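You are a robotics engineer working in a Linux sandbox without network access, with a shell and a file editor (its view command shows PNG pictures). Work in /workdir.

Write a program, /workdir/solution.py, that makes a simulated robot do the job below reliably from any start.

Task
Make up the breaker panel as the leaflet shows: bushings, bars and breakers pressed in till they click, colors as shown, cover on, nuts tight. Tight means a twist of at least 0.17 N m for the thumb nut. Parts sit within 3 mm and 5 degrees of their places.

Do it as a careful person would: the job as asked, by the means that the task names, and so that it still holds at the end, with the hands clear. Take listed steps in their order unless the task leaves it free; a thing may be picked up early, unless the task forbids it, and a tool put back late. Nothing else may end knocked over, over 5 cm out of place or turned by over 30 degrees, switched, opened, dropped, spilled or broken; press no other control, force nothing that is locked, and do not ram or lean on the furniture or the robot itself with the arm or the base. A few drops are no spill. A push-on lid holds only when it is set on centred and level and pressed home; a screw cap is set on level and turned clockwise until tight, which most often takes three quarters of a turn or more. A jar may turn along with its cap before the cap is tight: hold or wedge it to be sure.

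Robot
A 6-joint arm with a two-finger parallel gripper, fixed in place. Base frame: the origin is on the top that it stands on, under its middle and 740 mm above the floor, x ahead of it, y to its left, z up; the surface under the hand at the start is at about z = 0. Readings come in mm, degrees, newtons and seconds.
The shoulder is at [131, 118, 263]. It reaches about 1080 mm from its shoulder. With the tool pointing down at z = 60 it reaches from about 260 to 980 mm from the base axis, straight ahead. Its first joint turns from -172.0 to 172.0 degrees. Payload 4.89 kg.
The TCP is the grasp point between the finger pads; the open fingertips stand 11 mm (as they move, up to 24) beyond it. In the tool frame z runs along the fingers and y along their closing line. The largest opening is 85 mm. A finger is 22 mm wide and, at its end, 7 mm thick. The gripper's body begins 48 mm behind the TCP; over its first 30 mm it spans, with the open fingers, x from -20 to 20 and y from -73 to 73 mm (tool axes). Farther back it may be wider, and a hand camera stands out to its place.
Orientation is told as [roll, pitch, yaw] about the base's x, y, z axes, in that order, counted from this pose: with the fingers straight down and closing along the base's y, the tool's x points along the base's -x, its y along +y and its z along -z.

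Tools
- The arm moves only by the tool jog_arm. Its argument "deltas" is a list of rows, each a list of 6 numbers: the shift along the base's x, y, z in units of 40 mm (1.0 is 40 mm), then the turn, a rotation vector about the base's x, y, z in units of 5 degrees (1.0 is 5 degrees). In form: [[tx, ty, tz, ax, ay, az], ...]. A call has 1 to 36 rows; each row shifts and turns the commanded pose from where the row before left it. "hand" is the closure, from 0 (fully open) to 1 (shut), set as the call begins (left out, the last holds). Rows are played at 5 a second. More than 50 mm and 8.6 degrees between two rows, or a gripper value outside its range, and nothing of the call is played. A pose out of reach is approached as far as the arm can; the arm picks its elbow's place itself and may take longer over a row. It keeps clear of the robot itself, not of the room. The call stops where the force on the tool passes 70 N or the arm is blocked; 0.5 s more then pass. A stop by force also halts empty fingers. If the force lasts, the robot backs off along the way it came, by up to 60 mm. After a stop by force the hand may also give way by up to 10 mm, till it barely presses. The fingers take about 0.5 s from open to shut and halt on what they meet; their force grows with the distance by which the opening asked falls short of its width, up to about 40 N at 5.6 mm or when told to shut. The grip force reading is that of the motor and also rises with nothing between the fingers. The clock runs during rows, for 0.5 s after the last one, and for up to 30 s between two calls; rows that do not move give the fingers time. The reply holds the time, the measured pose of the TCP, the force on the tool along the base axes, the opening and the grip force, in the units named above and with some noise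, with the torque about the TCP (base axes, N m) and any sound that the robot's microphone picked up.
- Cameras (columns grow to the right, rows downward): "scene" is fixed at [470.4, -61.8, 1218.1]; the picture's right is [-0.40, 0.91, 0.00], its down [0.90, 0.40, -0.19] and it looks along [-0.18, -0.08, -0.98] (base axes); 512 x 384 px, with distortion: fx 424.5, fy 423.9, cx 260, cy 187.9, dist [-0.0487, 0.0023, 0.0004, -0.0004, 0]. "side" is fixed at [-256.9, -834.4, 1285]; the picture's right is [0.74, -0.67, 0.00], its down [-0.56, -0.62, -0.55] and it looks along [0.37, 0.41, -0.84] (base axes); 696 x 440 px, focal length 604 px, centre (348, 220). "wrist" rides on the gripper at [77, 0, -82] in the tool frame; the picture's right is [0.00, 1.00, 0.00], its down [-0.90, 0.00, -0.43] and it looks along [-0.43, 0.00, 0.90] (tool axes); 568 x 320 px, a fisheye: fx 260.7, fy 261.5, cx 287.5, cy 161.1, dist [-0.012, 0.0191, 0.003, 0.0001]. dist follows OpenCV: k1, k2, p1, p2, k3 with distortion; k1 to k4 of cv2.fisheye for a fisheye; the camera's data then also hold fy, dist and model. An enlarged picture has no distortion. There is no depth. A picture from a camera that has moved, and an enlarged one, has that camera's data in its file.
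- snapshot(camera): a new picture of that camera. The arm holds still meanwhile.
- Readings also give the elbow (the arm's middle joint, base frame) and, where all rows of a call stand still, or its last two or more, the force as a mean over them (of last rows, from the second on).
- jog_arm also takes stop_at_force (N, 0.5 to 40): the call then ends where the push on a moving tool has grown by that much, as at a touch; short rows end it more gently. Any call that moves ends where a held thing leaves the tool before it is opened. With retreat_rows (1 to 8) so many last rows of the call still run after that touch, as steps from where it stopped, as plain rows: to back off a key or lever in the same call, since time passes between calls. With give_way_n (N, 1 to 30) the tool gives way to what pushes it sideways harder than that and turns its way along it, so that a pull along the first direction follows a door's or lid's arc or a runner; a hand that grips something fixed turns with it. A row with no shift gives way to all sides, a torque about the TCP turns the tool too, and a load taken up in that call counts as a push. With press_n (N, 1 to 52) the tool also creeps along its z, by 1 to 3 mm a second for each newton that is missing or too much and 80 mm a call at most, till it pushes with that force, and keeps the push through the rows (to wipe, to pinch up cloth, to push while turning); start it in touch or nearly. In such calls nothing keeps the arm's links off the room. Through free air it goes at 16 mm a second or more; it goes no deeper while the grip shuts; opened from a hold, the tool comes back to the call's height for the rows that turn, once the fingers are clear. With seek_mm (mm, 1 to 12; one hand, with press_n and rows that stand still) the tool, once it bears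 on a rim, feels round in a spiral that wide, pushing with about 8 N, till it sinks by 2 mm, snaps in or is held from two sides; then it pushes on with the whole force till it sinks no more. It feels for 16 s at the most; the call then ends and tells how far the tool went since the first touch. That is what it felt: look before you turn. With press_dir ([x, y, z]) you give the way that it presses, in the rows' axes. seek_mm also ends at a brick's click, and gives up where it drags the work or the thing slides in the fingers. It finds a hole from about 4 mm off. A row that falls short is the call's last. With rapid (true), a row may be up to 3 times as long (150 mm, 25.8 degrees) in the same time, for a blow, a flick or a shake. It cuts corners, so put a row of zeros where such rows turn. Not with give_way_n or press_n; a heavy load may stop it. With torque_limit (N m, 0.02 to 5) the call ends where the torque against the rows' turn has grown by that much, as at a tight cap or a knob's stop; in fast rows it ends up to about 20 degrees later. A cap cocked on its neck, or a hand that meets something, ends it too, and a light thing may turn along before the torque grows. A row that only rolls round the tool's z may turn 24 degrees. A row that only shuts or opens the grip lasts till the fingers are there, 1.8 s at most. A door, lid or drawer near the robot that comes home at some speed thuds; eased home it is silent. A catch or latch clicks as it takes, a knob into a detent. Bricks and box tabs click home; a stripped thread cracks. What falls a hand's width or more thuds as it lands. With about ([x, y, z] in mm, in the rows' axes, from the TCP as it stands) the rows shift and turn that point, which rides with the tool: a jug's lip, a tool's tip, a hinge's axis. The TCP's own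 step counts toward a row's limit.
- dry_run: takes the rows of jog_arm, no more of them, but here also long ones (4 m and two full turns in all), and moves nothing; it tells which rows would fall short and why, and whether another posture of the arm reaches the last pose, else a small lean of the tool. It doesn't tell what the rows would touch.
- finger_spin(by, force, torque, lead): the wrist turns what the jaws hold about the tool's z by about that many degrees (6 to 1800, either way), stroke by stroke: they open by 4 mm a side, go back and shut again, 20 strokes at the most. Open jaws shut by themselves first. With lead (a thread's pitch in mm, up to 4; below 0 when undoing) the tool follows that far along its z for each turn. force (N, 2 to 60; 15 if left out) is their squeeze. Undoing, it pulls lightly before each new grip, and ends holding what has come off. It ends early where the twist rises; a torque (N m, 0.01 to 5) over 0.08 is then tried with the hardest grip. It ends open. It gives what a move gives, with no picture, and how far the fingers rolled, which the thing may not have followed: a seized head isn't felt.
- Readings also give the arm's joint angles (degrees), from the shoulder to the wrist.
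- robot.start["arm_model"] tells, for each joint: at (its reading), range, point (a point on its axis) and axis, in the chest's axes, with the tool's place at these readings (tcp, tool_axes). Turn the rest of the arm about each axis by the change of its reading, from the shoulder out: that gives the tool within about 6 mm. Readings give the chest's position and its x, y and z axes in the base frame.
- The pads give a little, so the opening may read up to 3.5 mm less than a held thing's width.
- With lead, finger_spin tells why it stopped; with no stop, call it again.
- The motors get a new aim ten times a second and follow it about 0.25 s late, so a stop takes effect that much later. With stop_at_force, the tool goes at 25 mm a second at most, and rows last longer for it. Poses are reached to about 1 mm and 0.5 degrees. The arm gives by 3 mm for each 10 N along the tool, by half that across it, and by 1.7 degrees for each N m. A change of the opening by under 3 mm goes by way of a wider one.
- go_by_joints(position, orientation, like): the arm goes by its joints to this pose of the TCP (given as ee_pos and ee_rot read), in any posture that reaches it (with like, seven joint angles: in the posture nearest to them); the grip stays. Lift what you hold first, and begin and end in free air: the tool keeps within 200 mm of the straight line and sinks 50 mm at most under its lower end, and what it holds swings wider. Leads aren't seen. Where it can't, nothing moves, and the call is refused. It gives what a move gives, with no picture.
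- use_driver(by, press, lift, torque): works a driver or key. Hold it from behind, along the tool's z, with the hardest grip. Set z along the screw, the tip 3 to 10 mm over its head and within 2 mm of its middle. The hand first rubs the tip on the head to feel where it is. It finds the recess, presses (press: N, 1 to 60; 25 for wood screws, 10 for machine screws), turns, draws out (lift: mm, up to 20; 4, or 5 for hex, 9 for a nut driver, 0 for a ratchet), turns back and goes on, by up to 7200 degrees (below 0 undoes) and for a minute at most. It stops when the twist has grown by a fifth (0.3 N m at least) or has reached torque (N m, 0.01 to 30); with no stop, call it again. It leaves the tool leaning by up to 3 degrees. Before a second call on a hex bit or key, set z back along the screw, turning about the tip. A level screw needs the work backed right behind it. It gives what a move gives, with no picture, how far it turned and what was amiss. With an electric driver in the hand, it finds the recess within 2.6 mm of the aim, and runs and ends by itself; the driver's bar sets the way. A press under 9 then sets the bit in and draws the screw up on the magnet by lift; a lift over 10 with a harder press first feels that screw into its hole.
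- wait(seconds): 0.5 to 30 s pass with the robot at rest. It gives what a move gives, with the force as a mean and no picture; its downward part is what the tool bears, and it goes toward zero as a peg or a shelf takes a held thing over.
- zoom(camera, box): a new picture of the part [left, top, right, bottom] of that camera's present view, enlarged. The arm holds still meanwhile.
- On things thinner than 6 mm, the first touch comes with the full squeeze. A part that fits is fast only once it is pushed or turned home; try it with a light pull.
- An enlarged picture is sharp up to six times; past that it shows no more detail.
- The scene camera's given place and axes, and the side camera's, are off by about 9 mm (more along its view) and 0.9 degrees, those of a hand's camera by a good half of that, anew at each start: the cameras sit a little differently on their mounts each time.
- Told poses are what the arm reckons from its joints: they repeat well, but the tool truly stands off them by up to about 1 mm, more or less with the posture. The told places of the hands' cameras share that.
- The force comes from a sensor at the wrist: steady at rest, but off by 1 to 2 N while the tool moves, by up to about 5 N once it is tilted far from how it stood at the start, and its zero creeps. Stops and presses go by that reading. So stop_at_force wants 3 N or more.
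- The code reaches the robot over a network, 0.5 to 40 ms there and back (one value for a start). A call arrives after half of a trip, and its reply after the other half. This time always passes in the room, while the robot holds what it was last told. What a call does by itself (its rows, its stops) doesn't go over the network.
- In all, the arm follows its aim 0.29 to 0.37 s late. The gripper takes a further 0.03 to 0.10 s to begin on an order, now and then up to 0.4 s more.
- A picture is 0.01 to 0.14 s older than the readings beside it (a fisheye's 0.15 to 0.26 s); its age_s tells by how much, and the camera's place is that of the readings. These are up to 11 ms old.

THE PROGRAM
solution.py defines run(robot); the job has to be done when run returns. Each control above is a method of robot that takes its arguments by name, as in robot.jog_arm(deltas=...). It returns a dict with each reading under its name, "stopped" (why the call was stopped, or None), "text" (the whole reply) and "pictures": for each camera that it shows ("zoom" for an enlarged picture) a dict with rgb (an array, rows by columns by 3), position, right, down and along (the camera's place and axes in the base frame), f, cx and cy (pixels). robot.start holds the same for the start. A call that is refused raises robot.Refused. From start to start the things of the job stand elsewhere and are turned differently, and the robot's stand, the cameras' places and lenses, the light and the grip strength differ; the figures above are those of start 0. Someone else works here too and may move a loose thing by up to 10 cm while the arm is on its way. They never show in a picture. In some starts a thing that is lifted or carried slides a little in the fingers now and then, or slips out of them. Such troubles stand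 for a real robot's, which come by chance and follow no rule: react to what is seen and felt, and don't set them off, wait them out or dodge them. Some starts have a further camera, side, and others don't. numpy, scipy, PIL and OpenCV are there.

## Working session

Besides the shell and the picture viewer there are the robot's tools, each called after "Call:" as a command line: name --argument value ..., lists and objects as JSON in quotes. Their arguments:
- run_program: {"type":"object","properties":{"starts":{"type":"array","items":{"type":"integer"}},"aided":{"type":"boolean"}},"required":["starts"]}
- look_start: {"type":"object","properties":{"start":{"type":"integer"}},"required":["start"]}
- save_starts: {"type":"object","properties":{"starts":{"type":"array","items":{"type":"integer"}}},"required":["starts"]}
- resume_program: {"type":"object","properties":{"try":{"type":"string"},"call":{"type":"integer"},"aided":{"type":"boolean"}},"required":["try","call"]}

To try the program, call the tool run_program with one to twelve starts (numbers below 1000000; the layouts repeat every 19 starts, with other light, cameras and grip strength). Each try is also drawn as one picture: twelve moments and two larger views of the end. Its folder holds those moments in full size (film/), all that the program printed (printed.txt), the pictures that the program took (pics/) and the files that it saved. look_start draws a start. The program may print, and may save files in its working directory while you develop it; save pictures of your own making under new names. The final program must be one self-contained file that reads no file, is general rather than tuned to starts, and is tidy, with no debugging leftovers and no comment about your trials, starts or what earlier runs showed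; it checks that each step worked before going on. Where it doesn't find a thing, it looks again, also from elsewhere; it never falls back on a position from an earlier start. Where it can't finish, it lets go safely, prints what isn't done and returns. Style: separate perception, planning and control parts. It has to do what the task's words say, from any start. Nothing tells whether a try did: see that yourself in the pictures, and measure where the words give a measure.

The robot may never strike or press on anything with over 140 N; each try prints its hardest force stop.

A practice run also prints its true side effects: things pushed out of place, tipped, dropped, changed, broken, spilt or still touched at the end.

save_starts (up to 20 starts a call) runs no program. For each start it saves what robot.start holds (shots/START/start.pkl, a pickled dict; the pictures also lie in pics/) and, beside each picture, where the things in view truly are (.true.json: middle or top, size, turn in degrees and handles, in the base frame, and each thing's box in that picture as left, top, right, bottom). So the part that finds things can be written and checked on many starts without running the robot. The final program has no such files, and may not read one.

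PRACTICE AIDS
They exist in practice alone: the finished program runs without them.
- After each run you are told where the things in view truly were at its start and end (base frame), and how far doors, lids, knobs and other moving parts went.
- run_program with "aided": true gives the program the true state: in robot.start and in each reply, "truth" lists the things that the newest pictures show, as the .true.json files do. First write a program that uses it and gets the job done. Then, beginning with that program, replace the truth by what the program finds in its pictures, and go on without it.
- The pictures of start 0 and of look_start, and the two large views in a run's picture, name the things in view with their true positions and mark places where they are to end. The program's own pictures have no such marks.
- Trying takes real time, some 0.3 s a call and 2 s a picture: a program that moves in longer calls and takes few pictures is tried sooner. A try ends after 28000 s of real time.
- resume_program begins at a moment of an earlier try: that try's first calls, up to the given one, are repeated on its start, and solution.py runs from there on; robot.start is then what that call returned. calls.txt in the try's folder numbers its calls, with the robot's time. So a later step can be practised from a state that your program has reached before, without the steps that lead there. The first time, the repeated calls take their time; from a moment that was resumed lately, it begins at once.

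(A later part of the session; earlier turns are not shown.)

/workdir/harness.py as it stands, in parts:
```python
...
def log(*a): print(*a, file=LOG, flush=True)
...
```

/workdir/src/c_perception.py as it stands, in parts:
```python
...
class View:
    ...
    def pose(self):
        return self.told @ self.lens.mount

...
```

```bash
cd /workdir; cat runs/022_start1/printed.txt | tail -5; tail -4 runs/022_start1/log.txt | cut -c1-200; for s in 0 3 4 6 8; do echo "== $s"; grep -i "force on the tool\|70 N\|blocked\|passed" runs/022_start$s/log.txt | cut -c1-420; done; for s in 2 5 6 10 12 3 4; do echo "== $s"; grep -B4 TROUBLE runs/022_start$s/log.txt | cut -c1-230 | sed 's/<attempt//; s/M \[[^]]*\]//' | head -22; done
```

```text
43 zoom picture<look<prepare<_run_code [199, 73, 375, 249]
44 jog travel<look<prepare {deltas: 11, hand: 0.01} t64 [419.4, -309.1, 207.8] [-0.2, -9.6, 1.8] F [-0.1, -0.1, -0.5] M [0.0, -0.01, 0.01] w 85.2 
45 wai picture<look<prepare {seconds: 0.5} t65 [419.4, -309.1, 207.8] [-0.2, -9.6, 1.8] F [0.02, -0.09, -0.28] M [0.0, -0.02, 0.01] w 85.2 
46 zoom picture<look<prepare<_run_code [210, 83, 363, 237]
== 0
63 jog touch<click_in<fit_bushing<attempt {deltas: 8, stop_at_force: 12} t125 [360.4, -80.7, 51.9] [0.0, 22.1, -142.7] F [0.2, 0.3, 1.0] M [-0.05, -0.03, -0.02] w 29.5 heard: snap | stopped in row 8: the force on the tool changed by as much as was asked; the commanded pose now lies on the row's line, as far along as the tool got
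89 jog touch<click_in<fit_bushing<attempt {deltas: 8, stop_at_force: 12} t178 [366.6, -140.0, 51.2] [0.0, 0.2, 0.1] F [0.3, -0.1, 0.1] M [-0.01, 0.03, -0.04] w 23.2 heard: snap | stopped in row 8: the force on the tool changed by as much as was asked; the commanded pose now lies on the row's line, as far along as the tool got
111 jog touch<click_in<fit_bushing<attempt {deltas: 8, stop_at_force: 12} t217 [367.5, -198.2, 51.7] [0.0, 0.2, -0.1] F [-0.4, 0.0, 1.0] M [0.07, 0.07, -0.01] w 24.0 heard: snap | stopped in row 7: the force on the tool changed by as much as was asked; the commanded pose now lies on the row's line, as far along as the tool got
131 jog touch<click_in<fit_bushing<attempt {deltas: 8, stop_at_force: 12} t256 [367.2, -256.3, 51.4] [0.6, -0.1, -0.1] F [-0.3, -0.2, 2.3] M [0.0, -0.08, -0.02] w 23.2 heard: snap | stopped in row 8: the force on the tool changed by as much as was asked; the commanded pose now lies on the row's line, as far along as the tool got
150 jog touch<click_in<fit_bushing<attempt {deltas: 8, stop_at_force: 12} t294 [359.7, -306.0, 52.7] [0.1, -25.1, -44.0] F [-3.3, 0.5, 0.5] M [0.23, -0.07, 0.07] w 23.5 heard: snap | stopped in row 8: the force on the tool changed by as much as was asked; the commanded pose now lies on the row's line, as far along as the tool got
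178 jog touch<fit_bar<attempt {deltas: 7, stop_at_force: 4} t346 [227.4, -117.8, 62.4] [4.6, 0.1, 90.0] F [0.7, 0.6, 0.7] M [-0.05, 0.06, -0.01] w 8.8 stopped in row 7: the force on the tool changed by as much as was asked; the commanded pose now lies on the row's line, as far along as the tool got
182 jog touch<click_in<fit_bar<attempt {deltas: 9, stop_at_force: 12} t353 [227.3, -118.2, 67.2] [5.3, -0.1, 90.0] F [0.8, -0.9, 0.8] M [-0.03, 0.08, -0.03] w 0.0 heard: snap | stopped in row 9: the force on the tool changed by as much as was asked; the commanded pose now lies on the row's line, as far along as the tool got
210 jog touch<fit_bar<attempt {deltas: 6, stop_at_force: 4} t405 [227.7, -263.0, 62.5] [-4.6, 3.1, -89.6] F [-0.1, 0.5, -0.1] M [-0.1, 0.01, -0.01] w 8.8 stopped in row 6: the force on the tool changed by as much as was asked; the commanded pose now lies on the row's line, as far along as the tool got
211 jog press<fit_bar<attempt {deltas: 5, press_n: 6, seek_mm: 2.5} t408 [227.1, -264.9, 62.7] [-4.7, 3.1, -89.6] F [0.61, 2.36, 6.29] M [-0.08, 0.19, -0.03] w 9.2 the tool went since the first touch: [-0.5, -1.7, 0.3] | stops so far: 1, the hardest at 70 N | stopped in row 5: the force on the tool passed its limit at 70 N (the readings are from after the stop); the commanded pose is now the measured one
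212 jog set_opening<fit_bar<attempt {deltas: 2, hand: 0.84} t409 [226.8, -265.0, 63.8] [-4.9, 3.0, -89.6] F [2.44, 1.09, 3.39] M [-0.02, 0.19, -0.02] w 13.5 stops so far: 1, the hardest at 70 N
213 jog move<fit_bar<attempt {deltas: 4} t411 [227.1, -263.6, 80.1] [-4.7, 3.1, -89.6] F [0.7, 0.8, -0.1] M [-0.12, 0.1, -0.02] w 14.0 stops so far: 1, the hardest at 70 N
214 jog set_opening<fit_bar<attempt {deltas: 2, hand: 1.0} t412 [227.1, -263.6, 80.1] [-4.7, 3.1, -89.6] F [0.64, 0.69, 0.12] M [-0.13, 0.05, -0.02] w 0.0 stops so far: 1, the hardest at 70 N
215 jog touch<click_in<fit_bar<attempt {deltas: 9, stop_at_force: 12} t414 [227.2, -263.2, 67.8] [-4.5, 2.7, -89.6] F [1.3, 0.5, 2.3] M [-0.12, 0.16, -0.01] w 0.0 heard: snap | stops so far: 1, the hardest at 70 N | stopped in row 9: the force on the tool changed by as much as was asked; the commanded pose now lies on the row's line, as far along as the tool got
216 jog set_opening<let_go<fit_bar<attempt {deltas: 2, hand: 0.92} t416 [227.2, -263.2, 67.8] [-4.5, 2.7, -89.6] F [0.72, 0.51, 0.89] M [-0.08, 0.16, -0.02] w 8.0 stops so far: 1, the hardest at 70 N
217 jog touch<let_go<fit_bar<attempt {deltas: 17, stop_at_force: 12} t420 [227.1, -263.5, 129.9] [-4.5, 2.7, -89.6] F [0.2, 0.1, 0.1] M [-0.02, 0.03, -0.03] w 8.0 stops so far: 1, the hardest at 70 N
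218 jog travel<look {deltas: 15, hand: 0.01} t423 [296.5, -189.3, 266.6] [0.2, 17.2, 0.2] F [0.7, 0.0, -0.9] M [0.0, 0.13, -0.02] w 85.2 stops so far: 1, the hardest at 70 N
219 wai picture<look<_run_code {seconds: 0.5} t424 [296.5, -189.4, 266.6] [0.2, 17.2, 0.1] F [1.05, -0.08, -0.68] M [-0.03, 0.13, -0.01] w 85.2 stops so far: 1, the hardest at 70 N
221 jog travel<travel<pick {deltas: 11} t427 [339.3, -190.1, 251.4] [0.2, 0.5, -59.5] F [-0.1, 0.1, 0.8] M [-0.02, 0.0, -0.01] w 85.2 stops so far: 1, the hardest at 70 N
222 go_ flip<travel<pick<attempt {} t432 [339.0, -190.1, 250.9] [0.0, -0.2, 120.5] F [0.9, 0.4, 0.5] M [-0.06, 0.12, -0.02] w 85.2 stops so far: 1, the hardest at 70 N
223 jog travel<pick<attempt {deltas: 24, hand: 0.27} t437 [421.6, -427.6, 168.7] [0.0, -6.7, -89.9] F [0.2, -0.3, 0.1] M [0.02, 0.05, 0.01] w 62.5 stops so far: 1, the hardest at 70 N
224 wai picture<inspect<inspect<pick<attempt {seconds: 0.5} t438 [421.5, -427.6, 168.8] [0.0, -6.7, -90.0] F [-0.24, 0.07, -0.13] M [-0.01, -0.04, 0.02] w 62.5 stops so far: 1, the hardest at 70 N
226 jog move<lower<pick {deltas: 2} t440 [421.5, -427.5, 168.9] [0.2, -7.1, -89.5] F [0.3, 0.1, 0.4] M [-0.04, 0.06, -0.01] w 62.5 stops so far: 1, the hardest at 70 N
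227 jog touch<lower<pick<attempt {deltas: 24, stop_at_force: 7} t445 [421.5, -427.6, 78.3] [-0.3, -7.3, -89.5] F [0.1, -0.7, 0.6] M [0.1, 0.02, 0.01] w 62.5 stops so far: 1, the hardest at 70 N
228 jog set_opening<pick<attempt {deltas: 2, hand: 1.0} t447 [421.6, -427.6, 78.6] [-0.2, -7.3, -89.8] F [-0.1, -0.49, 0.48] M [0.09, 0.0, -0.02] w 44.8 stops so far: 1, the hardest at 70 N
229 wai picture<look_in_hand<pick<attempt {seconds: 0.5} t448 [421.6, -427.6, 78.6] [-0.2, -7.3, -89.8] F [-0.18, -0.56, -0.13] M [0.05, 0.06, -0.03] w 44.8 stops so far: 1, the hardest at 70 N
231 jog travel<bring<attempt {deltas: 23} t454 [294.2, -73.0, 187.2] [-0.3, -7.0, -89.7] F [-0.4, -0.3, -1.8] M [0.04, -0.04, 0.0] w 44.8 stops so far: 1, the hardest at 70 N
232 wai picture<look_in_hand<bring<attempt {seconds: 0.5} t455 [294.2, -73.0, 187.3] [-0.3, -7.0, -89.7] F [-0.08, -0.42, -1.79] M [0.05, -0.01, 0.0] w 44.8 stops so far: 1, the hardest at 70 N
234 jog move<lower<fit_breaker {deltas: 2} t456 [293.8, -75.0, 187.7] [-0.1, -7.5, -90.2] F [0.1, 0.1, -1.3] M [0.0, 0.03, -0.01] w 44.8 stops so far: 1, the hardest at 70 N
235 jog touch<lower<fit_breaker<attempt {deltas: 16, stop_at_force: 7} t460 [293.9, -75.3, 129.2] [-0.1, -7.5, -90.2] F [0.8, -0.6, -1.3] M [0.08, 0.13, -0.02] w 44.8 stops so far: 1, the hardest at 70 N
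236 jog move<fit_breaker<attempt {deltas: 2} t461 [292.9, -73.4, 127.7] [-0.3, -7.0, -89.7] F [0.9, -0.5, -1.8] M [0.08, 0.15, -0.02] w 44.8 stops so far: 1, the hardest at 70 N
237 jog settle<fit_breaker<attempt {deltas: 1} t462 [294.0, -73.2, 127.4] [-0.3, -7.0, -90.2] F [0.1, -0.4, -1.7] M [0.06, 0.02, -0.01] w 44.8 stops so far: 1, the hardest at 70 N
238 jog touch<click_in<fit_breaker<attempt {deltas: 12, stop_at_force: 12} t464 [294.0, -72.9, 106.0] [-0.1, -7.4, -89.7] F [-0.8, 0.6, 2.6] M [-0.44, -0.31, 0.01] w 44.8 heard: snap | stops so far: 1, the hardest at 70 N | stopped in row 12: the force on the tool changed by as much as was asked; the commanded pose now lies on the row's line, as far along as the tool got
239 jog set_opening<let_go<fit_breaker<attempt {deltas: 2, hand: 0.36} t466 [294.0, -72.9, 106.0] [-0.1, -7.4, -89.7] F [0.11, -0.15, -0.02] M [0.06, 0.0, -0.02] w 54.5 stops so far: 1, the hardest at 70 N
240 jog touch<let_go<fit_breaker<attempt {deltas: 7, stop_at_force: 12} t468 [293.9, -72.8, 126.5] [-0.1, -7.4, -89.7] F [0.4, -0.2, 0.0] M [0.01, 0.07, -0.04] w 54.5 stops so far: 1, the hardest at 70 N
241 jog travel<travel<look {deltas: 26} t474 [338.7, -190.0, 251.2] [-0.1, -0.2, 120.6] F [-0.2, 0.2, -0.4] M [-0.04, 0.0, -0.01] w 54.5 stops so far: 1, the hardest at 70 N
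242 go_ flip<travel<look {} t479 [338.4, -190.0, 251.0] [0.0, -0.2, -59.7] F [0.0, -0.4, 0.0] M [0.05, 0.01, -0.04] w 54.5 stops so far: 1, the hardest at 70 N
243 jog travel<look {deltas: 11, hand: 0.01} t482 [297.5, -189.9, 266.5] [0.1, 17.4, 0.1] F [1.3, 0.4, -1.1] M [-0.08, 0.23, -0.01] w 84.5 stops so far: 1, the hardest at 70 N
244 wai picture<look<_run_code {seconds: 0.5} t483 [297.5, -190.0, 266.5] [0.1, 17.4, 0.1] F [1.26, 0.67, -1.13] M [-0.15, 0.27, 0.02] w 84.5 stops so far: 1, the hardest at 70 N
246 jog travel<pick<attempt {deltas: 13, hand: 0.27} t486 [538.1, -544.2, 168.6] [0.0, 7.3, -56.4] F [1.1, 0.8, -0.3] M [-0.11, 0.15, 0.0] w 62.5 stops so far: 1, the hardest at 70 N
247 wai picture<inspect<inspect<pick<attempt {seconds: 0.5} t487 [538.0, -544.1, 168.8] [0.0, 7.2, -56.4] F [0.51, 0.49, -0.29] M [-0.1, 0.1, -0.01] w 62.5 stops so far: 1, the hardest at 70 N
249 jog move<lower<pick {deltas: 2} t488 [538.0, -544.1, 168.7] [0.0, 7.2, -56.4] F [0.2, 0.4, -0.2] M [-0.05, 0.03, -0.02] w 62.5 stops so far: 1, the hardest at 70 N
250 jog touch<lower<pick<attempt {deltas: 24, stop_at_force: 7} t494 [537.4, -543.9, 78.5] [-0.1, 6.8, -56.4] F [-0.2, 1.1, 0.4] M [-0.17, -0.03, -0.01] w 62.5 stops so far: 1, the hardest at 70 N
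251 jog set_opening<pick<attempt {deltas: 2, hand: 1.0} t496 [537.4, -543.8, 78.9] [-0.1, 6.8, -56.4] F [-0.23, 0.77, 1.03] M [-0.14, -0.04, -0.02] w 44.8 stops so far: 1, the hardest at 70 N
252 wai picture<look_in_hand<pick<attempt {seconds: 0.5} t497 [537.4, -543.8, 78.9] [-0.1, 6.8, -56.4] F [-0.31, 0.66, 0.76] M [-0.1, -0.09, -0.04] w 44.8 stops so far: 1, the hardest at 70 N
254 jog travel<bring<attempt {deltas: 26} t503 [293.5, -128.3, 187.8] [-0.3, 6.8, -90.0] F [0.5, 0.2, -1.9] M [-0.04, 0.05, 0.0] w 44.8 stops so far: 1, the hardest at 70 N
255 wai picture<look_in_hand<bring<attempt {seconds: 0.5} t504 [293.5, -128.3, 187.8] [-0.3, 6.8, -90.0] F [0.23, 0.01, -1.75] M [-0.1, 0.0, 0.0] w 44.8 stops so far: 1, the hardest at 70 N
257 jog move<lower<fit_breaker {deltas: 2} t505 [293.8, -131.4, 188.0] [-0.3, 6.8, -90.0] F [-0.3, 0.7, -1.9] M [-0.11, -0.05, -0.01] w 44.8 stops so far: 1, the hardest at 70 N
258 jog touch<lower<fit_breaker<attempt {deltas: 16, stop_at_force: 7} t509 [293.8, -131.1, 129.6] [0.2, 7.0, -89.9] F [0.5, 0.2, -1.3] M [-0.06, 0.07, 0.0] w 44.8 stops so far: 1, the hardest at 70 N
259 jog move<fit_breaker<attempt {deltas: 2} t510 [294.2, -129.8, 127.9] [-0.3, 6.8, -90.0] F [0.5, -0.2, -2.4] M [0.01, 0.07, -0.02] w 44.8 stops so far: 1, the hardest at 70 N
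260 jog settle<fit_breaker<attempt {deltas: 1} t511 [293.7, -128.4, 127.5] [-0.3, 6.8, -90.0] F [0.6, -0.8, -1.7] M [0.1, 0.09, 0.0] w 44.8 stops so far: 1, the hardest at 70 N
261 jog settle<fit_breaker<attempt {deltas: 1} t512 [293.6, -128.1, 127.9] [0.4, 6.5, -89.9] F [-0.3, -0.5, -2.1] M [0.05, -0.05, -0.02] w 44.8 stops so far: 1, the hardest at 70 N
262 jog settle<fit_breaker<attempt {deltas: 1} t512 [294.1, -129.6, 128.3] [-0.3, 6.7, -90.0] F [0.6, 0.6, -2.5] M [-0.08, 0.09, -0.02] w 44.8 stops so far: 1, the hardest at 70 N
263 jog settle<fit_breaker<attempt {deltas: 1} t513 [293.6, -128.4, 127.6] [-0.3, 6.7, -90.0] F [0.3, 0.1, -2.1] M [-0.02, 0.04, -0.01] w 44.8 stops so far: 1, the hardest at 70 N
264 jog touch<click_in<fit_breaker<attempt {deltas: 12, stop_at_force: 12} t516 [294.0, -128.8, 106.1] [0.1, 7.0, -90.0] F [0.3, 3.4, 1.0] M [-0.51, 0.05, 0.15] w 44.8 heard: snap | stops so far: 1, the hardest at 70 N | stopped in row 12: the force on the tool changed by as much as was asked; the commanded pose now lies on the row's line, as far along as the tool got
265 jog set_opening<let_go<fit_breaker<attempt {deltas: 2, hand: 0.36} t518 [294.0, -128.8, 106.1] [0.1, 7.0, -90.0] F [0.88, 0.08, -0.14] M [-0.09, 0.08, -0.02] w 54.5 stops so far: 1, the hardest at 70 N
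266 jog touch<let_go<fit_breaker<attempt {deltas: 7, stop_at_force: 12} t520 [293.3, -128.5, 125.9] [0.1, 7.0, -90.0] F [0.7, 0.1, -0.2] M [-0.03, 0.1, -0.03] w 54.5 stops so far: 1, the hardest at 70 N
267 jog travel<look {deltas: 15, hand: 0.01} t524 [296.8, -190.6, 266.7] [0.3, 17.5, 0.0] F [1.3, 0.7, -0.7] M [-0.1, 0.2, 0.01] w 84.5 stops so far: 1, the hardest at 70 N
268 wai picture<look<_run_code {seconds: 0.5} t525 [296.8, -190.6, 266.6] [0.3, 17.5, 0.0] F [1.06, 0.72, -0.33] M [-0.12, 0.18, 0.02] w 84.5 stops so far: 1, the hardest at 70 N
270 jog travel<pick<attempt {deltas: 16, hand: 0.27} t529 [264.1, -422.4, 167.5] [-0.3, 0.0, -90.2] F [0.6, -0.2, 0.2] M [0.03, 0.08, -0.01] w 62.5 stops so far: 1, the hardest at 70 N
271 wai picture<inspect<inspect<pick<attempt {seconds: 0.5} t530 [264.1, -422.2, 167.6] [-0.3, 0.0, -90.1] F [0.48, -0.33, 0.15] M [0.08, 0.09, -0.01] w 62.5 stops so far: 1, the hardest at 70 N
273 jog move<lower<pick {deltas: 2} t532 [263.3, -422.5, 167.5] [-0.3, 0.0, -90.6] F [0.7, -0.7, 0.6] M [0.08, 0.1, 0.0] w 62.5 stops so far: 1, the hardest at 70 N
274 jog touch<lower<pick<attempt {deltas: 24, stop_at_force: 7} t537 [263.2, -422.3, 78.1] [0.4, -0.2, -90.6] F [0.2, -0.5, 0.0] M [0.07, 0.02, 0.0] w 62.5 stops so far: 1, the hardest at 70 N
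275 jog set_opening<pick<attempt {deltas: 2, hand: 1.0} t539 [263.2, -422.2, 78.3] [0.4, -0.2, -90.6] F [0.61, -0.44, 0.44] M [0.09, 0.09, 0.0] w 44.8 stops so far: 1, the hardest at 70 N
276 wai picture<look_in_hand<pick<attempt {seconds: 0.5} t540 [263.2, -422.2, 78.3] [0.4, -0.2, -90.6] F [0.65, -0.53, 0.32] M [0.08, 0.18, 0.0] w 44.8 stops so far: 1, the hardest at 70 N
278 jog travel<bring<attempt {deltas: 19} t544 [293.7, -164.7, 187.1] [0.1, 0.0, -90.2] F [0.4, 0.8, -0.2] M [-0.11, 0.05, -0.01] w 44.8 stops so far: 1, the hardest at 70 N
279 wai picture<look_in_hand<bring<attempt {seconds: 0.5} t546 [293.6, -164.7, 186.8] [0.1, 0.0, -90.2] F [0.53, 0.79, -0.13] M [-0.11, 0.02, -0.01] w 44.8 stops so far: 1, the hardest at 70 N
281 jog move<lower<fit_breaker {deltas: 2} t547 [294.4, -166.4, 186.4] [0.3, -0.4, -89.7] F [0.1, 0.1, -0.2] M [-0.02, 0.02, -0.01] w 44.8 stops so far: 1, the hardest at 70 N
282 jog touch<lower<fit_breaker<attempt {deltas: 16, stop_at_force: 7} t551 [293.8, -166.9, 130.0] [0.7, -0.2, -89.7] F [0.2, -0.3, -1.0] M [0.04, 0.02, -0.01] w 44.8 stops so far: 1, the hardest at 70 N
283 jog move<fit_breaker<attempt {deltas: 4} t552 [293.7, -164.4, 127.1] [0.3, -0.4, -90.2] F [0.0, 0.3, -0.7] M [-0.04, 0.0, -0.02] w 44.8 stops so far: 1, the hardest at 70 N
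< truncated lines 75-1079 >
...fit_nut<attempt {deltas: 6, hand: 0.65} t1121 [292.0, -340.4, 118.4] [0.1, -0.1, -66.1] F [0.2, 0.4, -0.7] M [-0.11, -0.02, 0.04] w 29.0 stops so far: 2, the hardest at 70 N
615 jog tighten<fit_nut<attempt {deltas: 6, hand: 0.76} t1123 [293.7, -342.6, 118.7] [0.6, 0.0, -145.9] F [6.6, -9.1, -4.6] M [-0.28, -0.19, 0.06] w 22.4 stops so far: 2, the hardest at 70 N
616 jog tighten<fit_nut<attempt {deltas: 6, hand: 0.65} t1125 [292.7, -340.3, 118.6] [0.2, -0.2, -66.0] F [0.6, -0.1, -0.1] M [-0.18, -0.04, 0.02] w 29.0 stops so far: 2, the hardest at 70 N
617 jog tighten<fit_nut<attempt {deltas: 6, hand: 0.76} t1127 [295.8, -341.3, 118.8] [0.6, 0.3, -145.7] F [11.8, -5.5, -1.1] M [-0.36, -0.21, 0.09] w 22.1 stops so far: 2, the hardest at 70 N
618 jog tighten<fit_nut<attempt {deltas: 6, hand: 0.65} t1130 [291.7, -340.1, 118.7] [0.0, -0.3, -66.0] F [0.6, 0.2, -0.3] M [-0.19, 0.0, 0.02] w 29.0 stops so far: 2, the hardest at 70 N
619 jog tighten<fit_nut<attempt {deltas: 6, hand: 0.76} t1132 [294.5, -342.4, 118.9] [0.7, 0.2, -128.4] F [-0.2, 0.1, 0.2] M [-0.27, -0.01, 0.03] w 22.4 stops so far: 2, the hardest at 70 N | stopped in row 6: the held thing left the tool; the commanded pose is now the measured one
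620 jog tighten<fit_nut<attempt {deltas: 6, hand: 0.65} t1134 [294.8, -340.8, 118.6] [0.7, 0.1, -65.1] F [-0.2, 0.6, -0.7] M [-0.09, -0.01, 0.05] w 28.7 stops so far: 2, the hardest at 70 N
621 jog tighten<fit_nut<attempt {deltas: 6, hand: 0.76} t1136 [295.2, -342.1, 118.5] [0.4, 0.1, -145.2] F [1.1, -0.3, -0.6] M [-0.14, 0.0, 0.07] w 22.1 stops so far: 2, the hardest at 70 N
622 jog tighten<fit_nut<attempt {deltas: 6, hand: 0.65} t1138 [294.0, -341.1, 119.0] [0.5, 0.0, -65.7] F [-0.5, 0.8, -0.5] M [-0.11, -0.04, 0.05] w 28.7 stops so far: 2, the hardest at 70 N
623 jog tighten<fit_nut<attempt {deltas: 6, hand: 0.76} t1140 [295.6, -341.7, 118.9] [0.6, 0.1, -146.0] F [4.5, -1.4, -0.3] M [-0.15, -0.11, 0.09] w 22.8 stops so far: 2, the hardest at 70 N
624 jog tighten<fit_nut<attempt {deltas: 6, hand: 0.65} t1143 [293.8, -341.4, 119.6] [0.7, 0.1, -65.5] F [0.0, 0.9, -1.1] M [-0.12, 0.04, 0.04] w 29.7 stops so far: 2, the hardest at 70 N
625 jog tighten<fit_nut<attempt {deltas: 6, hand: 0.76} t1145 [294.9, -342.2, 119.6] [0.4, 0.3, -146.1] F [3.8, -0.1, -0.8] M [-0.18, -0.19, 0.08] w 22.1 stops so far: 2, the hardest at 70 N
626 jog tighten<fit_nut<attempt {deltas: 6, hand: 0.65} t1148 [293.1, -342.2, 118.6] [0.6, 0.2, -65.3] F [-0.1, 1.5, -0.5] M [-0.22, 0.03, 0.03] w 28.7 stops so far: 2, the hardest at 70 N
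627 jog tighten<fit_nut<attempt {deltas: 6, hand: 0.76} t1150 [293.8, -342.7, 118.7] [0.6, 0.2, -145.6] F [4.8, -2.6, -0.4] M [-0.19, -0.11, 0.05] w 22.1 stops so far: 2, the hardest at 70 N
628 jog tighten<fit_nut<attempt {deltas: 6, hand: 0.65} t1152 [293.3, -341.8, 118.6] [0.7, 0.1, -65.7] F [0.0, 1.1, 0.2] M [-0.16, 0.03, 0.04] w 28.7 stops so far: 2, the hardest at 70 N
629 jog tighten<fit_nut<attempt {deltas: 6, hand: 0.76} t1154 [294.5, -342.1, 118.4] [0.5, 0.3, -145.8] F [4.4, -3.6, -0.7] M [-0.13, -0.19, 0.07] w 22.4 stops so far: 2, the hardest at 70 N
630 jog tighten<fit_nut<attempt {deltas: 6, hand: 0.65} t1156 [293.6, -341.4, 119.2] [0.7, 0.2, -65.5] F [-0.2, 1.0, -0.2] M [-0.15, 0.0, 0.05] w 29.0 stops so far: 2, the hardest at 70 N
631 jog tighten<fit_nut<attempt {deltas: 6, hand: 0.76} t1159 [295.6, -341.9, 118.9] [0.6, 0.2, -146.0] F [7.1, -2.1, -0.5] M [-0.1, -0.13, 0.07] w 22.8 stops so far: 2, the hardest at 70 N
632 jog tighten<fit_nut<attempt {deltas: 6, hand: 0.65} t1161 [292.6, -341.5, 118.8] [0.7, 0.2, -65.4] F [0.2, 0.9, 0.1] M [-0.13, 0.07, 0.05] w 29.7 stops so far: 2, the hardest at 70 N
633 jog tighten<fit_nut<attempt {deltas: 6, hand: 0.76} t1163 [294.8, -342.0, 118.7] [0.9, 0.3, -145.7] F [8.8, -2.8, -0.9] M [-0.12, -0.21, 0.07] w 22.4 stops so far: 2, the hardest at 70 N
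634 jog tighten<fit_nut<attempt {deltas: 6, hand: 0.65} t1166 [292.2, -341.3, 118.6] [0.6, 0.0, -65.8] F [-0.1, 0.7, -0.2] M [-0.12, 0.01, 0.04] w 28.7 stops so far: 2, the hardest at 70 N
635 jog tighten<fit_nut<attempt {deltas: 6, hand: 0.76} t1168 [294.5, -342.4, 118.7] [0.6, 0.4, -145.9] F [6.1, -4.3, -1.0] M [-0.14, -0.17, 0.07] w 22.1 stops so far: 2, the hardest at 70 N
636 jog tighten<fit_nut<attempt {deltas: 6, hand: 0.65} t1170 [292.5, -341.0, 119.0] [0.5, 0.1, -65.6] F [-0.6, 0.7, -0.4] M [-0.11, -0.05, 0.04] w 28.7 stops so far: 2, the hardest at 70 N
637 jog tighten<fit_nut<attempt {deltas: 6, hand: 0.76} t1172 [294.7, -342.0, 118.9] [0.8, 0.2, -145.7] F [7.1, -3.7, -1.2] M [-0.18, -0.06, 0.07] w 22.1 stops so far: 2, the hardest at 70 N
638 jog tighten<fit_nut<attempt {deltas: 6, hand: 0.65} t1175 [292.2, -340.7, 118.7] [0.6, -0.1, -65.8] F [-0.2, 0.5, -0.7] M [-0.1, -0.03, 0.04] w 28.7 stops so far: 2, the hardest at 70 N
639 jog tighten<fit_nut<attempt {deltas: 6, hand: 0.76} t1177 [294.4, -342.2, 118.8] [0.8, 0.3, -145.7] F [8.9, -5.3, -0.7] M [-0.15, -0.17, 0.07] w 22.1 stops so far: 2, the hardest at 70 N
640 jog tighten<fit_nut<attempt {deltas: 6, hand: 0.65} t1179 [292.5, -340.8, 118.4] [0.6, 0.0, -66.0] F [-0.7, 0.3, 0.2] M [-0.07, -0.05, 0.04] w 28.7 stops so far: 2, the hardest at 70 N
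641 wai picture<tighten<fit_nut<attempt {seconds: 0.5} t1180 [292.5, -340.8, 118.4] [0.6, 0.0, -66.2] F [-0.65, 0.71, -0.17] M [-0.09, -0.04, 0.04] w 28.7 stops so far: 2, the hardest at 70 N
643 jog tighten<fit_nut<attempt {deltas: 6, hand: 0.76} t1183 [294.4, -342.4, 118.7] [0.7, 0.3, -146.0] F [8.7, -3.4, 0.0] M [-0.19, -0.14, 0.06] w 22.1 stops so far: 2, the hardest at 70 N
644 jog tighten<fit_nut<attempt {deltas: 6, hand: 0.65} t1185 [292.4, -340.5, 118.7] [0.5, 0.0, -65.8] F [0.6, 0.4, 0.0] M [-0.08, 0.1, 0.05] w 28.7 stops so far: 2, the hardest at 70 N
645 jog tighten<fit_nut<attempt {deltas: 6, hand: 0.76} t1187 [294.7, -342.1, 118.8] [1.0, 0.2, -145.9] F [8.7, -4.9, -0.3] M [-0.24, -0.16, 0.08] w 22.1 stops so far: 2, the hardest at 70 N
646 jog tighten<fit_nut<attempt {deltas: 6, hand: 0.65} t1190 [292.5, -340.7, 118.6] [0.6, 0.1, -65.6] F [-0.3, 0.2, -0.4] M [-0.07, -0.03, 0.04] w 29.0 stops so far: 2, the hardest at 70 N
647 jog tighten<fit_nut<attempt {deltas: 6, hand: 0.76} t1192 [294.1, -342.1, 119.2] [1.0, 0.2, -145.8] F [7.7, -4.7, -0.6] M [-0.16, -0.15, 0.07] w 22.8 stops so far: 2, the hardest at 70 N
648 jog tighten<fit_nut<attempt {deltas: 6, hand: 0.65} t1195 [292.7, -340.5, 118.9] [0.6, 0.1, -66.1] F [0.0, 1.0, -0.1] M [-0.18, 0.0, 0.03] w 29.7 stops so far: 2, the hardest at 70 N
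649 jog tighten<fit_nut<attempt {deltas: 6, hand: 0.76} t1197 [294.4, -342.3, 119.3] [0.9, 0.0, -146.1] F [5.3, -2.7, 0.9] M [-0.27, -0.12, 0.11] w 22.4 stops so far: 2, the hardest at 70 N
650 jog tighten<fit_nut<attempt {deltas: 6, hand: 0.65} t1200 [293.0, -340.3, 118.3] [0.4, 0.0, -65.7] F [0.7, 0.6, -0.1] M [-0.13, 0.01, 0.02] w 29.0 stops so far: 2, the hardest at 70 N
651 wai picture<tighten<fit_nut<attempt {seconds: 0.5} t1201 [292.8, -340.2, 118.2] [0.4, 0.0, -65.9] F [0.23, 0.46, 0.02] M [-0.09, 0.03, 0.04] w 28.7 stops so far: 2, the hardest at 70 N
653 jog tighten<fit_nut<attempt {deltas: 6, hand: 0.76} t1204 [294.1, -342.5, 118.9] [0.8, 0.1, -145.8] F [5.1, -6.3, 0.0] M [-0.22, -0.08, 0.03] w 22.4 stops so far: 2, the hardest at 70 N
654 jog tighten<fit_nut<attempt {deltas: 6, hand: 0.65} t1206 [292.9, -339.9, 118.0] [0.4, 0.0, -65.8] F [0.8, -0.2, 0.1] M [-0.11, -0.02, 0.01] w 29.0 stops so far: 2, the hardest at 70 N
655 jog tighten<fit_nut<attempt {deltas: 6, hand: 0.76} t1208 [295.1, -341.8, 118.7] [0.7, 0.4, -145.8] F [8.3, -4.3, 0.0] M [-0.27, -0.17, 0.04] w 22.4 stops so far: 2, the hardest at 70 N
656 jog tighten<fit_nut<attempt {deltas: 6, hand: 0.65} t1211 [293.1, -340.0, 118.4] [0.6, 0.0, -66.0] F [0.4, -0.1, 0.0] M [-0.1, -0.02, 0.03] w 29.0 stops so far: 2, the hardest at 70 N
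657 wai picture<tighten<fit_nut<attempt {seconds: 0.5} t1212 [293.1, -340.0, 118.4] [0.6, 0.0, -66.0] F [0.14, -0.14, -0.19] M [-0.1, -0.06, 0.02] w 29.0 stops so far: 2, the hardest at 70 N
659 jog move<tighten<fit_nut {deltas: 2} t1213 [294.0, -341.2, 118.3] [0.2, 0.3, -66.0] F [-0.7, 0.7, -0.1] M [-0.11, -0.05, 0.04] w 29.0 stops so far: 2, the hardest at 70 N
660 fin tighten<fit_nut<attempt {by: 75.0, lead: 1.0, torque: 0.27} t1227 [294.2, -341.7, 118.2] [0.1, 0.1, -75.9] F [-0.2, 1.28, -0.34] M [-0.21, 0.01, 0.05] w 34.3 stops so far: 2, the hardest at 70 N | fingers rolled: 34.0 | strokes: 2 | stopped: the twist at the wrist rose to the torque asked for
661 jog move<tighten<fit_nut {deltas: 4} t1228 [294.2, -341.7, 118.8] [0.1, 0.1, -66.0] F [-0.2, 1.2, -1.1] M [-0.18, 0.01, 0.04] w 34.3 stops so far: 2, the hardest at 70 N
662 wai picture<tighten<fit_nut<attempt {seconds: 0.5} t1229 [294.2, -341.7, 118.8] [0.1, 0.1, -66.0] F [-0.31, 1.17, -0.96] M [-0.18, -0.02, 0.04] w 34.3 stops so far: 2, the hardest at 70 N
664 jog move<rise<tighten {deltas: 4} t1231 [294.1, -341.5, 148.6] [0.1, 0.1, -66.0] F [-0.1, 0.9, -1.1] M [-0.13, 0.02, 0.04] w 34.3 stops so far: 2, the hardest at 70 N
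== 2
   INSPECT cable bushing True 0.81 [504.32 -31.88   2.13] [0. 0. 0.] [ 0.66 -0.68  0.  ]
95 jog move<lower<pick {deltas: 2} t188 [505.3, -31.2, 129.3] [-0.1, 0.1, 75.0] F [-0.2, 0.5, -0.1]  w 41.5 
96 jog touch<lower<pick {deltas: 24, stop_at_force: 7} t193 [505.4, -31.2, 39.2] [-0.1, 0.1, 75.0] F [-0.7, -0.3, -0.4]  w 41.5 
97 jog set_opening<pick {deltas: 2, hand: 1.0} t194 [505.1, -31.8, 39.0] [-0.1, 0.0, 75.0] F [-0.59, 0.47, -0.37]  w 0.0 
TROUBLE the fingers missed the cable bushing
--
102 jog travel<pick {deltas: 15, hand: 0.51} t206 [505.4, -30.8, 128.9] [0.2, 0.3, 74.7] F [-0.1, -0.3, -0.2]  w 42.2 
103 wai picture<inspect<inspect<pick {seconds: 0.5} t207 [505.4, -30.9, 129.0] [0.2, 0.3, 74.7] F [-0.2, -0.01, -0.01]  w 42.2 
104 zoom picture<inspect<inspect<pick [234, 89, 340, 195]
   INSPECT cable bushing False 0.81 [504.32 -31.88   2.13] [0. 0. 0.] [0. 0. 0.]
TROUBLE the cable bushing is no longer where it was
== 5
SAVED ready at call 46 real 180
STEP 0 feeder bushing
47 jog travel<travel<pick {deltas: 12} t89 [340.1, -189.3, 250.5] [-0.2, -0.2, -59.0] F [-0.2, -0.5, 0.0]  w 85.1 
48 go_ flip<travel<pick {} t94 [338.9, -189.3, 250.8] [0.0, 0.1, 121.1] F [0.5, 0.0, -0.4]  w 85.1 
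TROUBLE no clear way for the arm
== 6
241 jog set_opening<pick {deltas: 2, hand: 1.0} t456 [424.9, -404.8, 78.7] [-0.3, 0.2, -81.5] F [0.12, -0.15, 1.21]  w 44.9 stops so far: 2, the hardest at 70 N
242 wai picture<look_in_hand<pick {seconds: 0.5} t457 [424.9, -404.8, 78.7] [-0.3, 0.2, -81.5] F [-0.02, -0.07, 0.86]  w 44.9 stops so far: 2, the hardest at 70 N
243 zoom picture<look_in_hand<pick [180, 85, 395, 300]
   IN HAND main breaker [-1.36 -0.09  1.57 -0.1  -0.26 -0.29]
TROUBLE no clear way for the arm
== 10
241 zoom picture<inspect<inspect<pick [188, 42, 386, 240]
   INSPECT neutral bar True 0.87 [ 126.91 -396.13    1.31] [   0.     0.  -179.9] [0.35 0.06 0.4 ]
242 jog move<lower<pick {deltas: 2} t368 [128.7, -396.0, 131.2] [0.0, -0.1, 90.0] F [-0.2, 0.8, 0.9]  w 27.3 
243 jog touch<lower<pick {deltas: 24, stop_at_force: 7} t373 [128.4, -396.5, 45.0] [0.1, 0.0, 90.0] F [-0.3, 1.3, 1.6]  w 27.3 stopped in row 24: the force on the tool changed by as much as was asked;
TROUBLE the hand met something on its way down
--
304 zoom picture<look_in_hand<pick [179, 80, 394, 296]
305 wai picture<look_in_hand<pick {seconds: 0.5} t472 [416.3, -409.4, 79.5] [0.2, -7.1, -71.8] F [-0.56, 1.31, 0.6]  w 44.7 
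306 zoom picture<look_in_hand<pick [179, 80, 394, 296]
   IN HAND main breaker [-0.64  0.54  1.81 -0.28 -0.36 -0.42]
TROUBLE no clear way for the arm
== 12
208 zoom picture<look_in_hand<bring [152, 52, 420, 320]
   IN HAND ground bar [-2.71  0.89  1.87 -0.71 -2.11 -0.13]
209 jog move<lower<fit_bar {deltas: 2} t400 [227.8, -260.1, 142.8] [-5.9, 1.9, -89.9] F [0.8, 0.2, -0.1]  w 8.8 
210 jog touch<lower<fit_bar {deltas: 20, stop_at_force: 7} t403 [227.7, -260.1, 110.3] [-5.5, 2.3, -89.9] F [0.7, 0.2, 0.2]  w 0.0 stopped in row 11: the held thing left the tool; the commanded pose is 
TROUBLE the hand met something on its way down
--
320 wai picture<look_in_hand<pick {seconds: 0.5} t599 [384.0, -507.3, 78.5] [-0.2, 0.1, -86.6] F [0.06, 0.03, 0.2]  w 44.8 
321 zoom picture<look_in_hand<pick [188, 93, 386, 291]
   IN HAND blue breaker [-0.87 -0.3   1.03 -0.04  0.25 -0.11]
322 jog travel<bring {deltas: 21} t601 [384.1, -507.0, 201.8] [-0.4, 0.3, -86.6] F [0.7, 0.0, 0.4]  w 0.0 stopped in row 8: the held thing left the tool; the commanded pose is now the measured one
TROUBLE the arm fell short by 331 mm (stopped in row 8: the held thing left the tool; the commanded pose is now the measured one)
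== 3
502 zoom picture<inspect<inspect<pick [36, 0, 457, 320]
   INSPECT cover True 0.63 [261.38 210.22   1.42] [0.  0.  1.7] [-0.56  0.07  0.22]
503 jog move<lower<pick {deltas: 2} t866 [302.4, 211.9, 121.4] [0.0, 0.5, -88.3] F [-0.1, -0.5, 0.2]  w 30.8 stops so far: 1, the hardest at 70 N
504 jog touch<lower<pick {deltas: 24, stop_at_force: 7} t871 [302.8, 212.1, 46.3] [0.0, -0.2, -88.3] F [0.2, 0.0, 1.5]  w 31.1 stops so far: 1, the hardest at 70 N | stopped in row 22: the force on th
TROUBLE the hand met something on its way down
== 4
173 wai picture<look_in_hand<pick {seconds: 0.5} t332 [66.4, -378.0, 37.7] [0.0, -9.8, 86.2] F [0.05, -0.64, 0.86]  w 8.8 
174 zoom picture<look_in_hand<pick [155, 55, 419, 320]
   IN HAND neutral bar [-3.9  -0.23  2.87 -0.38 -0.3   0.15]
175 jog travel<bring {deltas: 20} t335 [88.3, -362.8, 163.6] [0.1, -10.0, 86.7] F [0.6, 0.6, -0.3]  w 0.0 stopped in row 9: the held thing left the tool; the commanded pose is now the measured one
TROUBLE the arm fell short by 278 mm (stopped in row 9: the held thing left the tool; the commanded pose is now the measured one)
--
343 wai picture<look_in_hand<pick {seconds: 0.5} t656 [423.5, -561.8, 77.4] [0.0, 0.0, -115.9] F [0.83, -0.25, 0.35]  w 45.2 stops so far: 1, the hardest at 70 N
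344 zoom picture<look_in_hand<pick [188, 93, 386, 291]
   IN HAND yellow breaker [-0.77 -0.05  1.22  0.03 -0.07 -0.05]
345 jog travel<bring {deltas: 22} t659 [414.9, -540.6, 209.5] [0.2, -0.2, -113.9] F [1.0, 0.2, 0.0]  w 0.0 stops so far: 1, the hardest at 70 N | stopped in row 9: the held thing left the tool; the comm
TROUBLE the arm fell short by 325 mm (stopped in row 9: the held thing left the tool; the commanded pose is now the measured one)
--
418 zoom picture<look_in_hand<bring [188, 94, 384, 290]
   IN HAND blue breaker [ 0.12 -0.27 -0.63 -0.    0.21 -0.28]
419 jog move<lower<fit_breaker {deltas: 2} t783 [294.1, -292.6, 186.4] [0.1, 0.4, -90.2] F [0.4, -0.2, -0.8]  w 44.9 stops so far: 1, the hardest at 70 N
420 jog touch<lower<fit_breaker {deltas: 16, stop_at_force: 7} t787 [293.9, -292.9, 128.8] [0.2, -0.1, -89.7] F [1.8, -1.3, 0.0]  w 9.2 stops so far: 1, the hardest at 70 N | stopped in row 16: the hel
TROUBLE the hand met something on its way down
```

```bash
cd /workdir; free -m | head -2; cat /sys/fs/cgroup/memory.max /sys/fs/cgroup/memory.events 2>/dev/null; df -h . | tail -1; du -sh runs
cat > lg.py <<'E'
import sys,re,glob
run,a,b=sys.argv[1],int(sys.argv[2]),int(sys.argv[3]); n=0
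for l in open(glob.glob(f'/workdir/runs/{run}/log.txt')[0]):
    m=re.match(r'(\d+) ',l)
    if m: n=int(m[1])
    if not a<=n<=b or re.match(r'\d+ (wai picture|zoom)',l): continue
    l=re.sub(r'stops so far[^|]*N( \| )?','',l.strip()); l=re.sub(r'; the commanded pose[^|]*','',l); l=l.replace('the force on the tool changed by as much as was asked','touch').replace('stopped in ','')
    l=re.sub(r'^(\d+) jog ','\\1 ',l); l=re.sub(r'^(\d+ \w+(<\w+)?)<\S*','\\1',l); l=l.replace(', ',',').replace('deltas: ','n').replace('stop_at_force: ','sf')
    if len(sys.argv)<5: l=re.sub(r' M \[[^]]*\]','',l)
    print(re.sub(r' +',' ',l)[:230])
E
for s in 0 3 4 6 8 10 12; do echo "== $s"; python lg.py 022_start$s 0 999 | grep "fit_bar" | grep -v "^[0-9]* \(set_op\|move\|settle\|let_go\)" | grep -v "touch<let_go\|touch<lower" | cut -c1-190; done
```

```text
               total        used        free      shared  buff/cache   available
Mem:            3984         353        3016          13         839        3630
/dev/vda        252G  3.0G   79G   4% /
1.6G	runs
== 0
178 touch<fit_bar {n7,sf4} t346 [227.4,-117.8,62.4] [4.6,0.1,90.0] F [0.7,0.6,0.7] w 8.8 row 7: touch
210 touch<fit_bar {n6,sf4} t405 [227.7,-263.0,62.5] [-4.6,3.1,-89.6] F [-0.1,0.5,-0.1] w 8.8 row 6: touch
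211 press<fit_bar {n5,press_n: 6,seek_mm: 2.5} t408 [227.1,-264.9,62.7] [-4.7,3.1,-89.6] F [0.61,2.36,6.29] w 9.2 the tool went since the first touch: [-0.5,-1.7,0.3] | row 5: the force on t
== 3
215 touch<fit_bar {n6,sf4} t379 [227.7,-116.6,62.3] [4.7,-0.5,90.0] F [-0.5,-0.8,1.3] w 8.7 row 6: touch
246 touch<fit_bar {n7,sf4} t439 [228.0,-260.5,61.7] [-4.9,1.6,-89.9] F [-0.5,-0.2,0.9] w 8.7 row 7: touch
== 4
217 touch<fit_bar {n6,sf4} t409 [227.9,-261.3,61.7] [-5.1,0.1,-90.2] F [0.4,-0.3,1.2] w 8.8 row 6: touch
== 6
188 touch<fit_bar {n7,sf4} t354 [228.2,-118.9,61.6] [5.2,-0.1,89.8] F [0.2,0.1,1.0] w 9.0 row 7: touch
223 touch<fit_bar {n6,sf4} t416 [228.2,-263.6,64.4] [-5.7,-0.6,-90.4] F [-0.7,-0.8,-0.5] w 9.4 row 6: the force on the tool passed its limit at 70 N (the readings are from after the stop)
224 press<fit_bar {n5,press_n: 6,seek_mm: 2.5} t417 [227.6,-263.5,61.7] [-5.7,-0.2,-90.5] F [2.4,8.0,23.4] w 9.4 row 1: the force on the tool passed its limit at 70 N (the readings are from 
== 8
198 touch<fit_bar {n6,sf4} t357 [227.4,-116.7,62.1] [5.0,-0.5,90.0] F [0.3,0.0,1.0] w 8.9 row 6: touch
230 touch<fit_bar {n7,sf4} t416 [228.9,-260.7,61.6] [-5.3,-0.2,-89.9] F [0.2,0.6,0.5] w 8.9 row 7: the force on the tool passed its limit at 70 N (the readings are from after the stop)
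== 10
283 touch<fit_bar {n6,sf4} t430 [228.8,-261.8,62.2] [-5.3,-0.3,-89.9] F [-0.7,1.6,1.2] w 8.7 row 6: touch
== 12
183 touch<fit_bar {n6,sf4} t351 [227.7,-131.6,61.6] [5.7,0.1,90.1] F [0.7,0.3,1.2] w 8.8 row 6: touch
```

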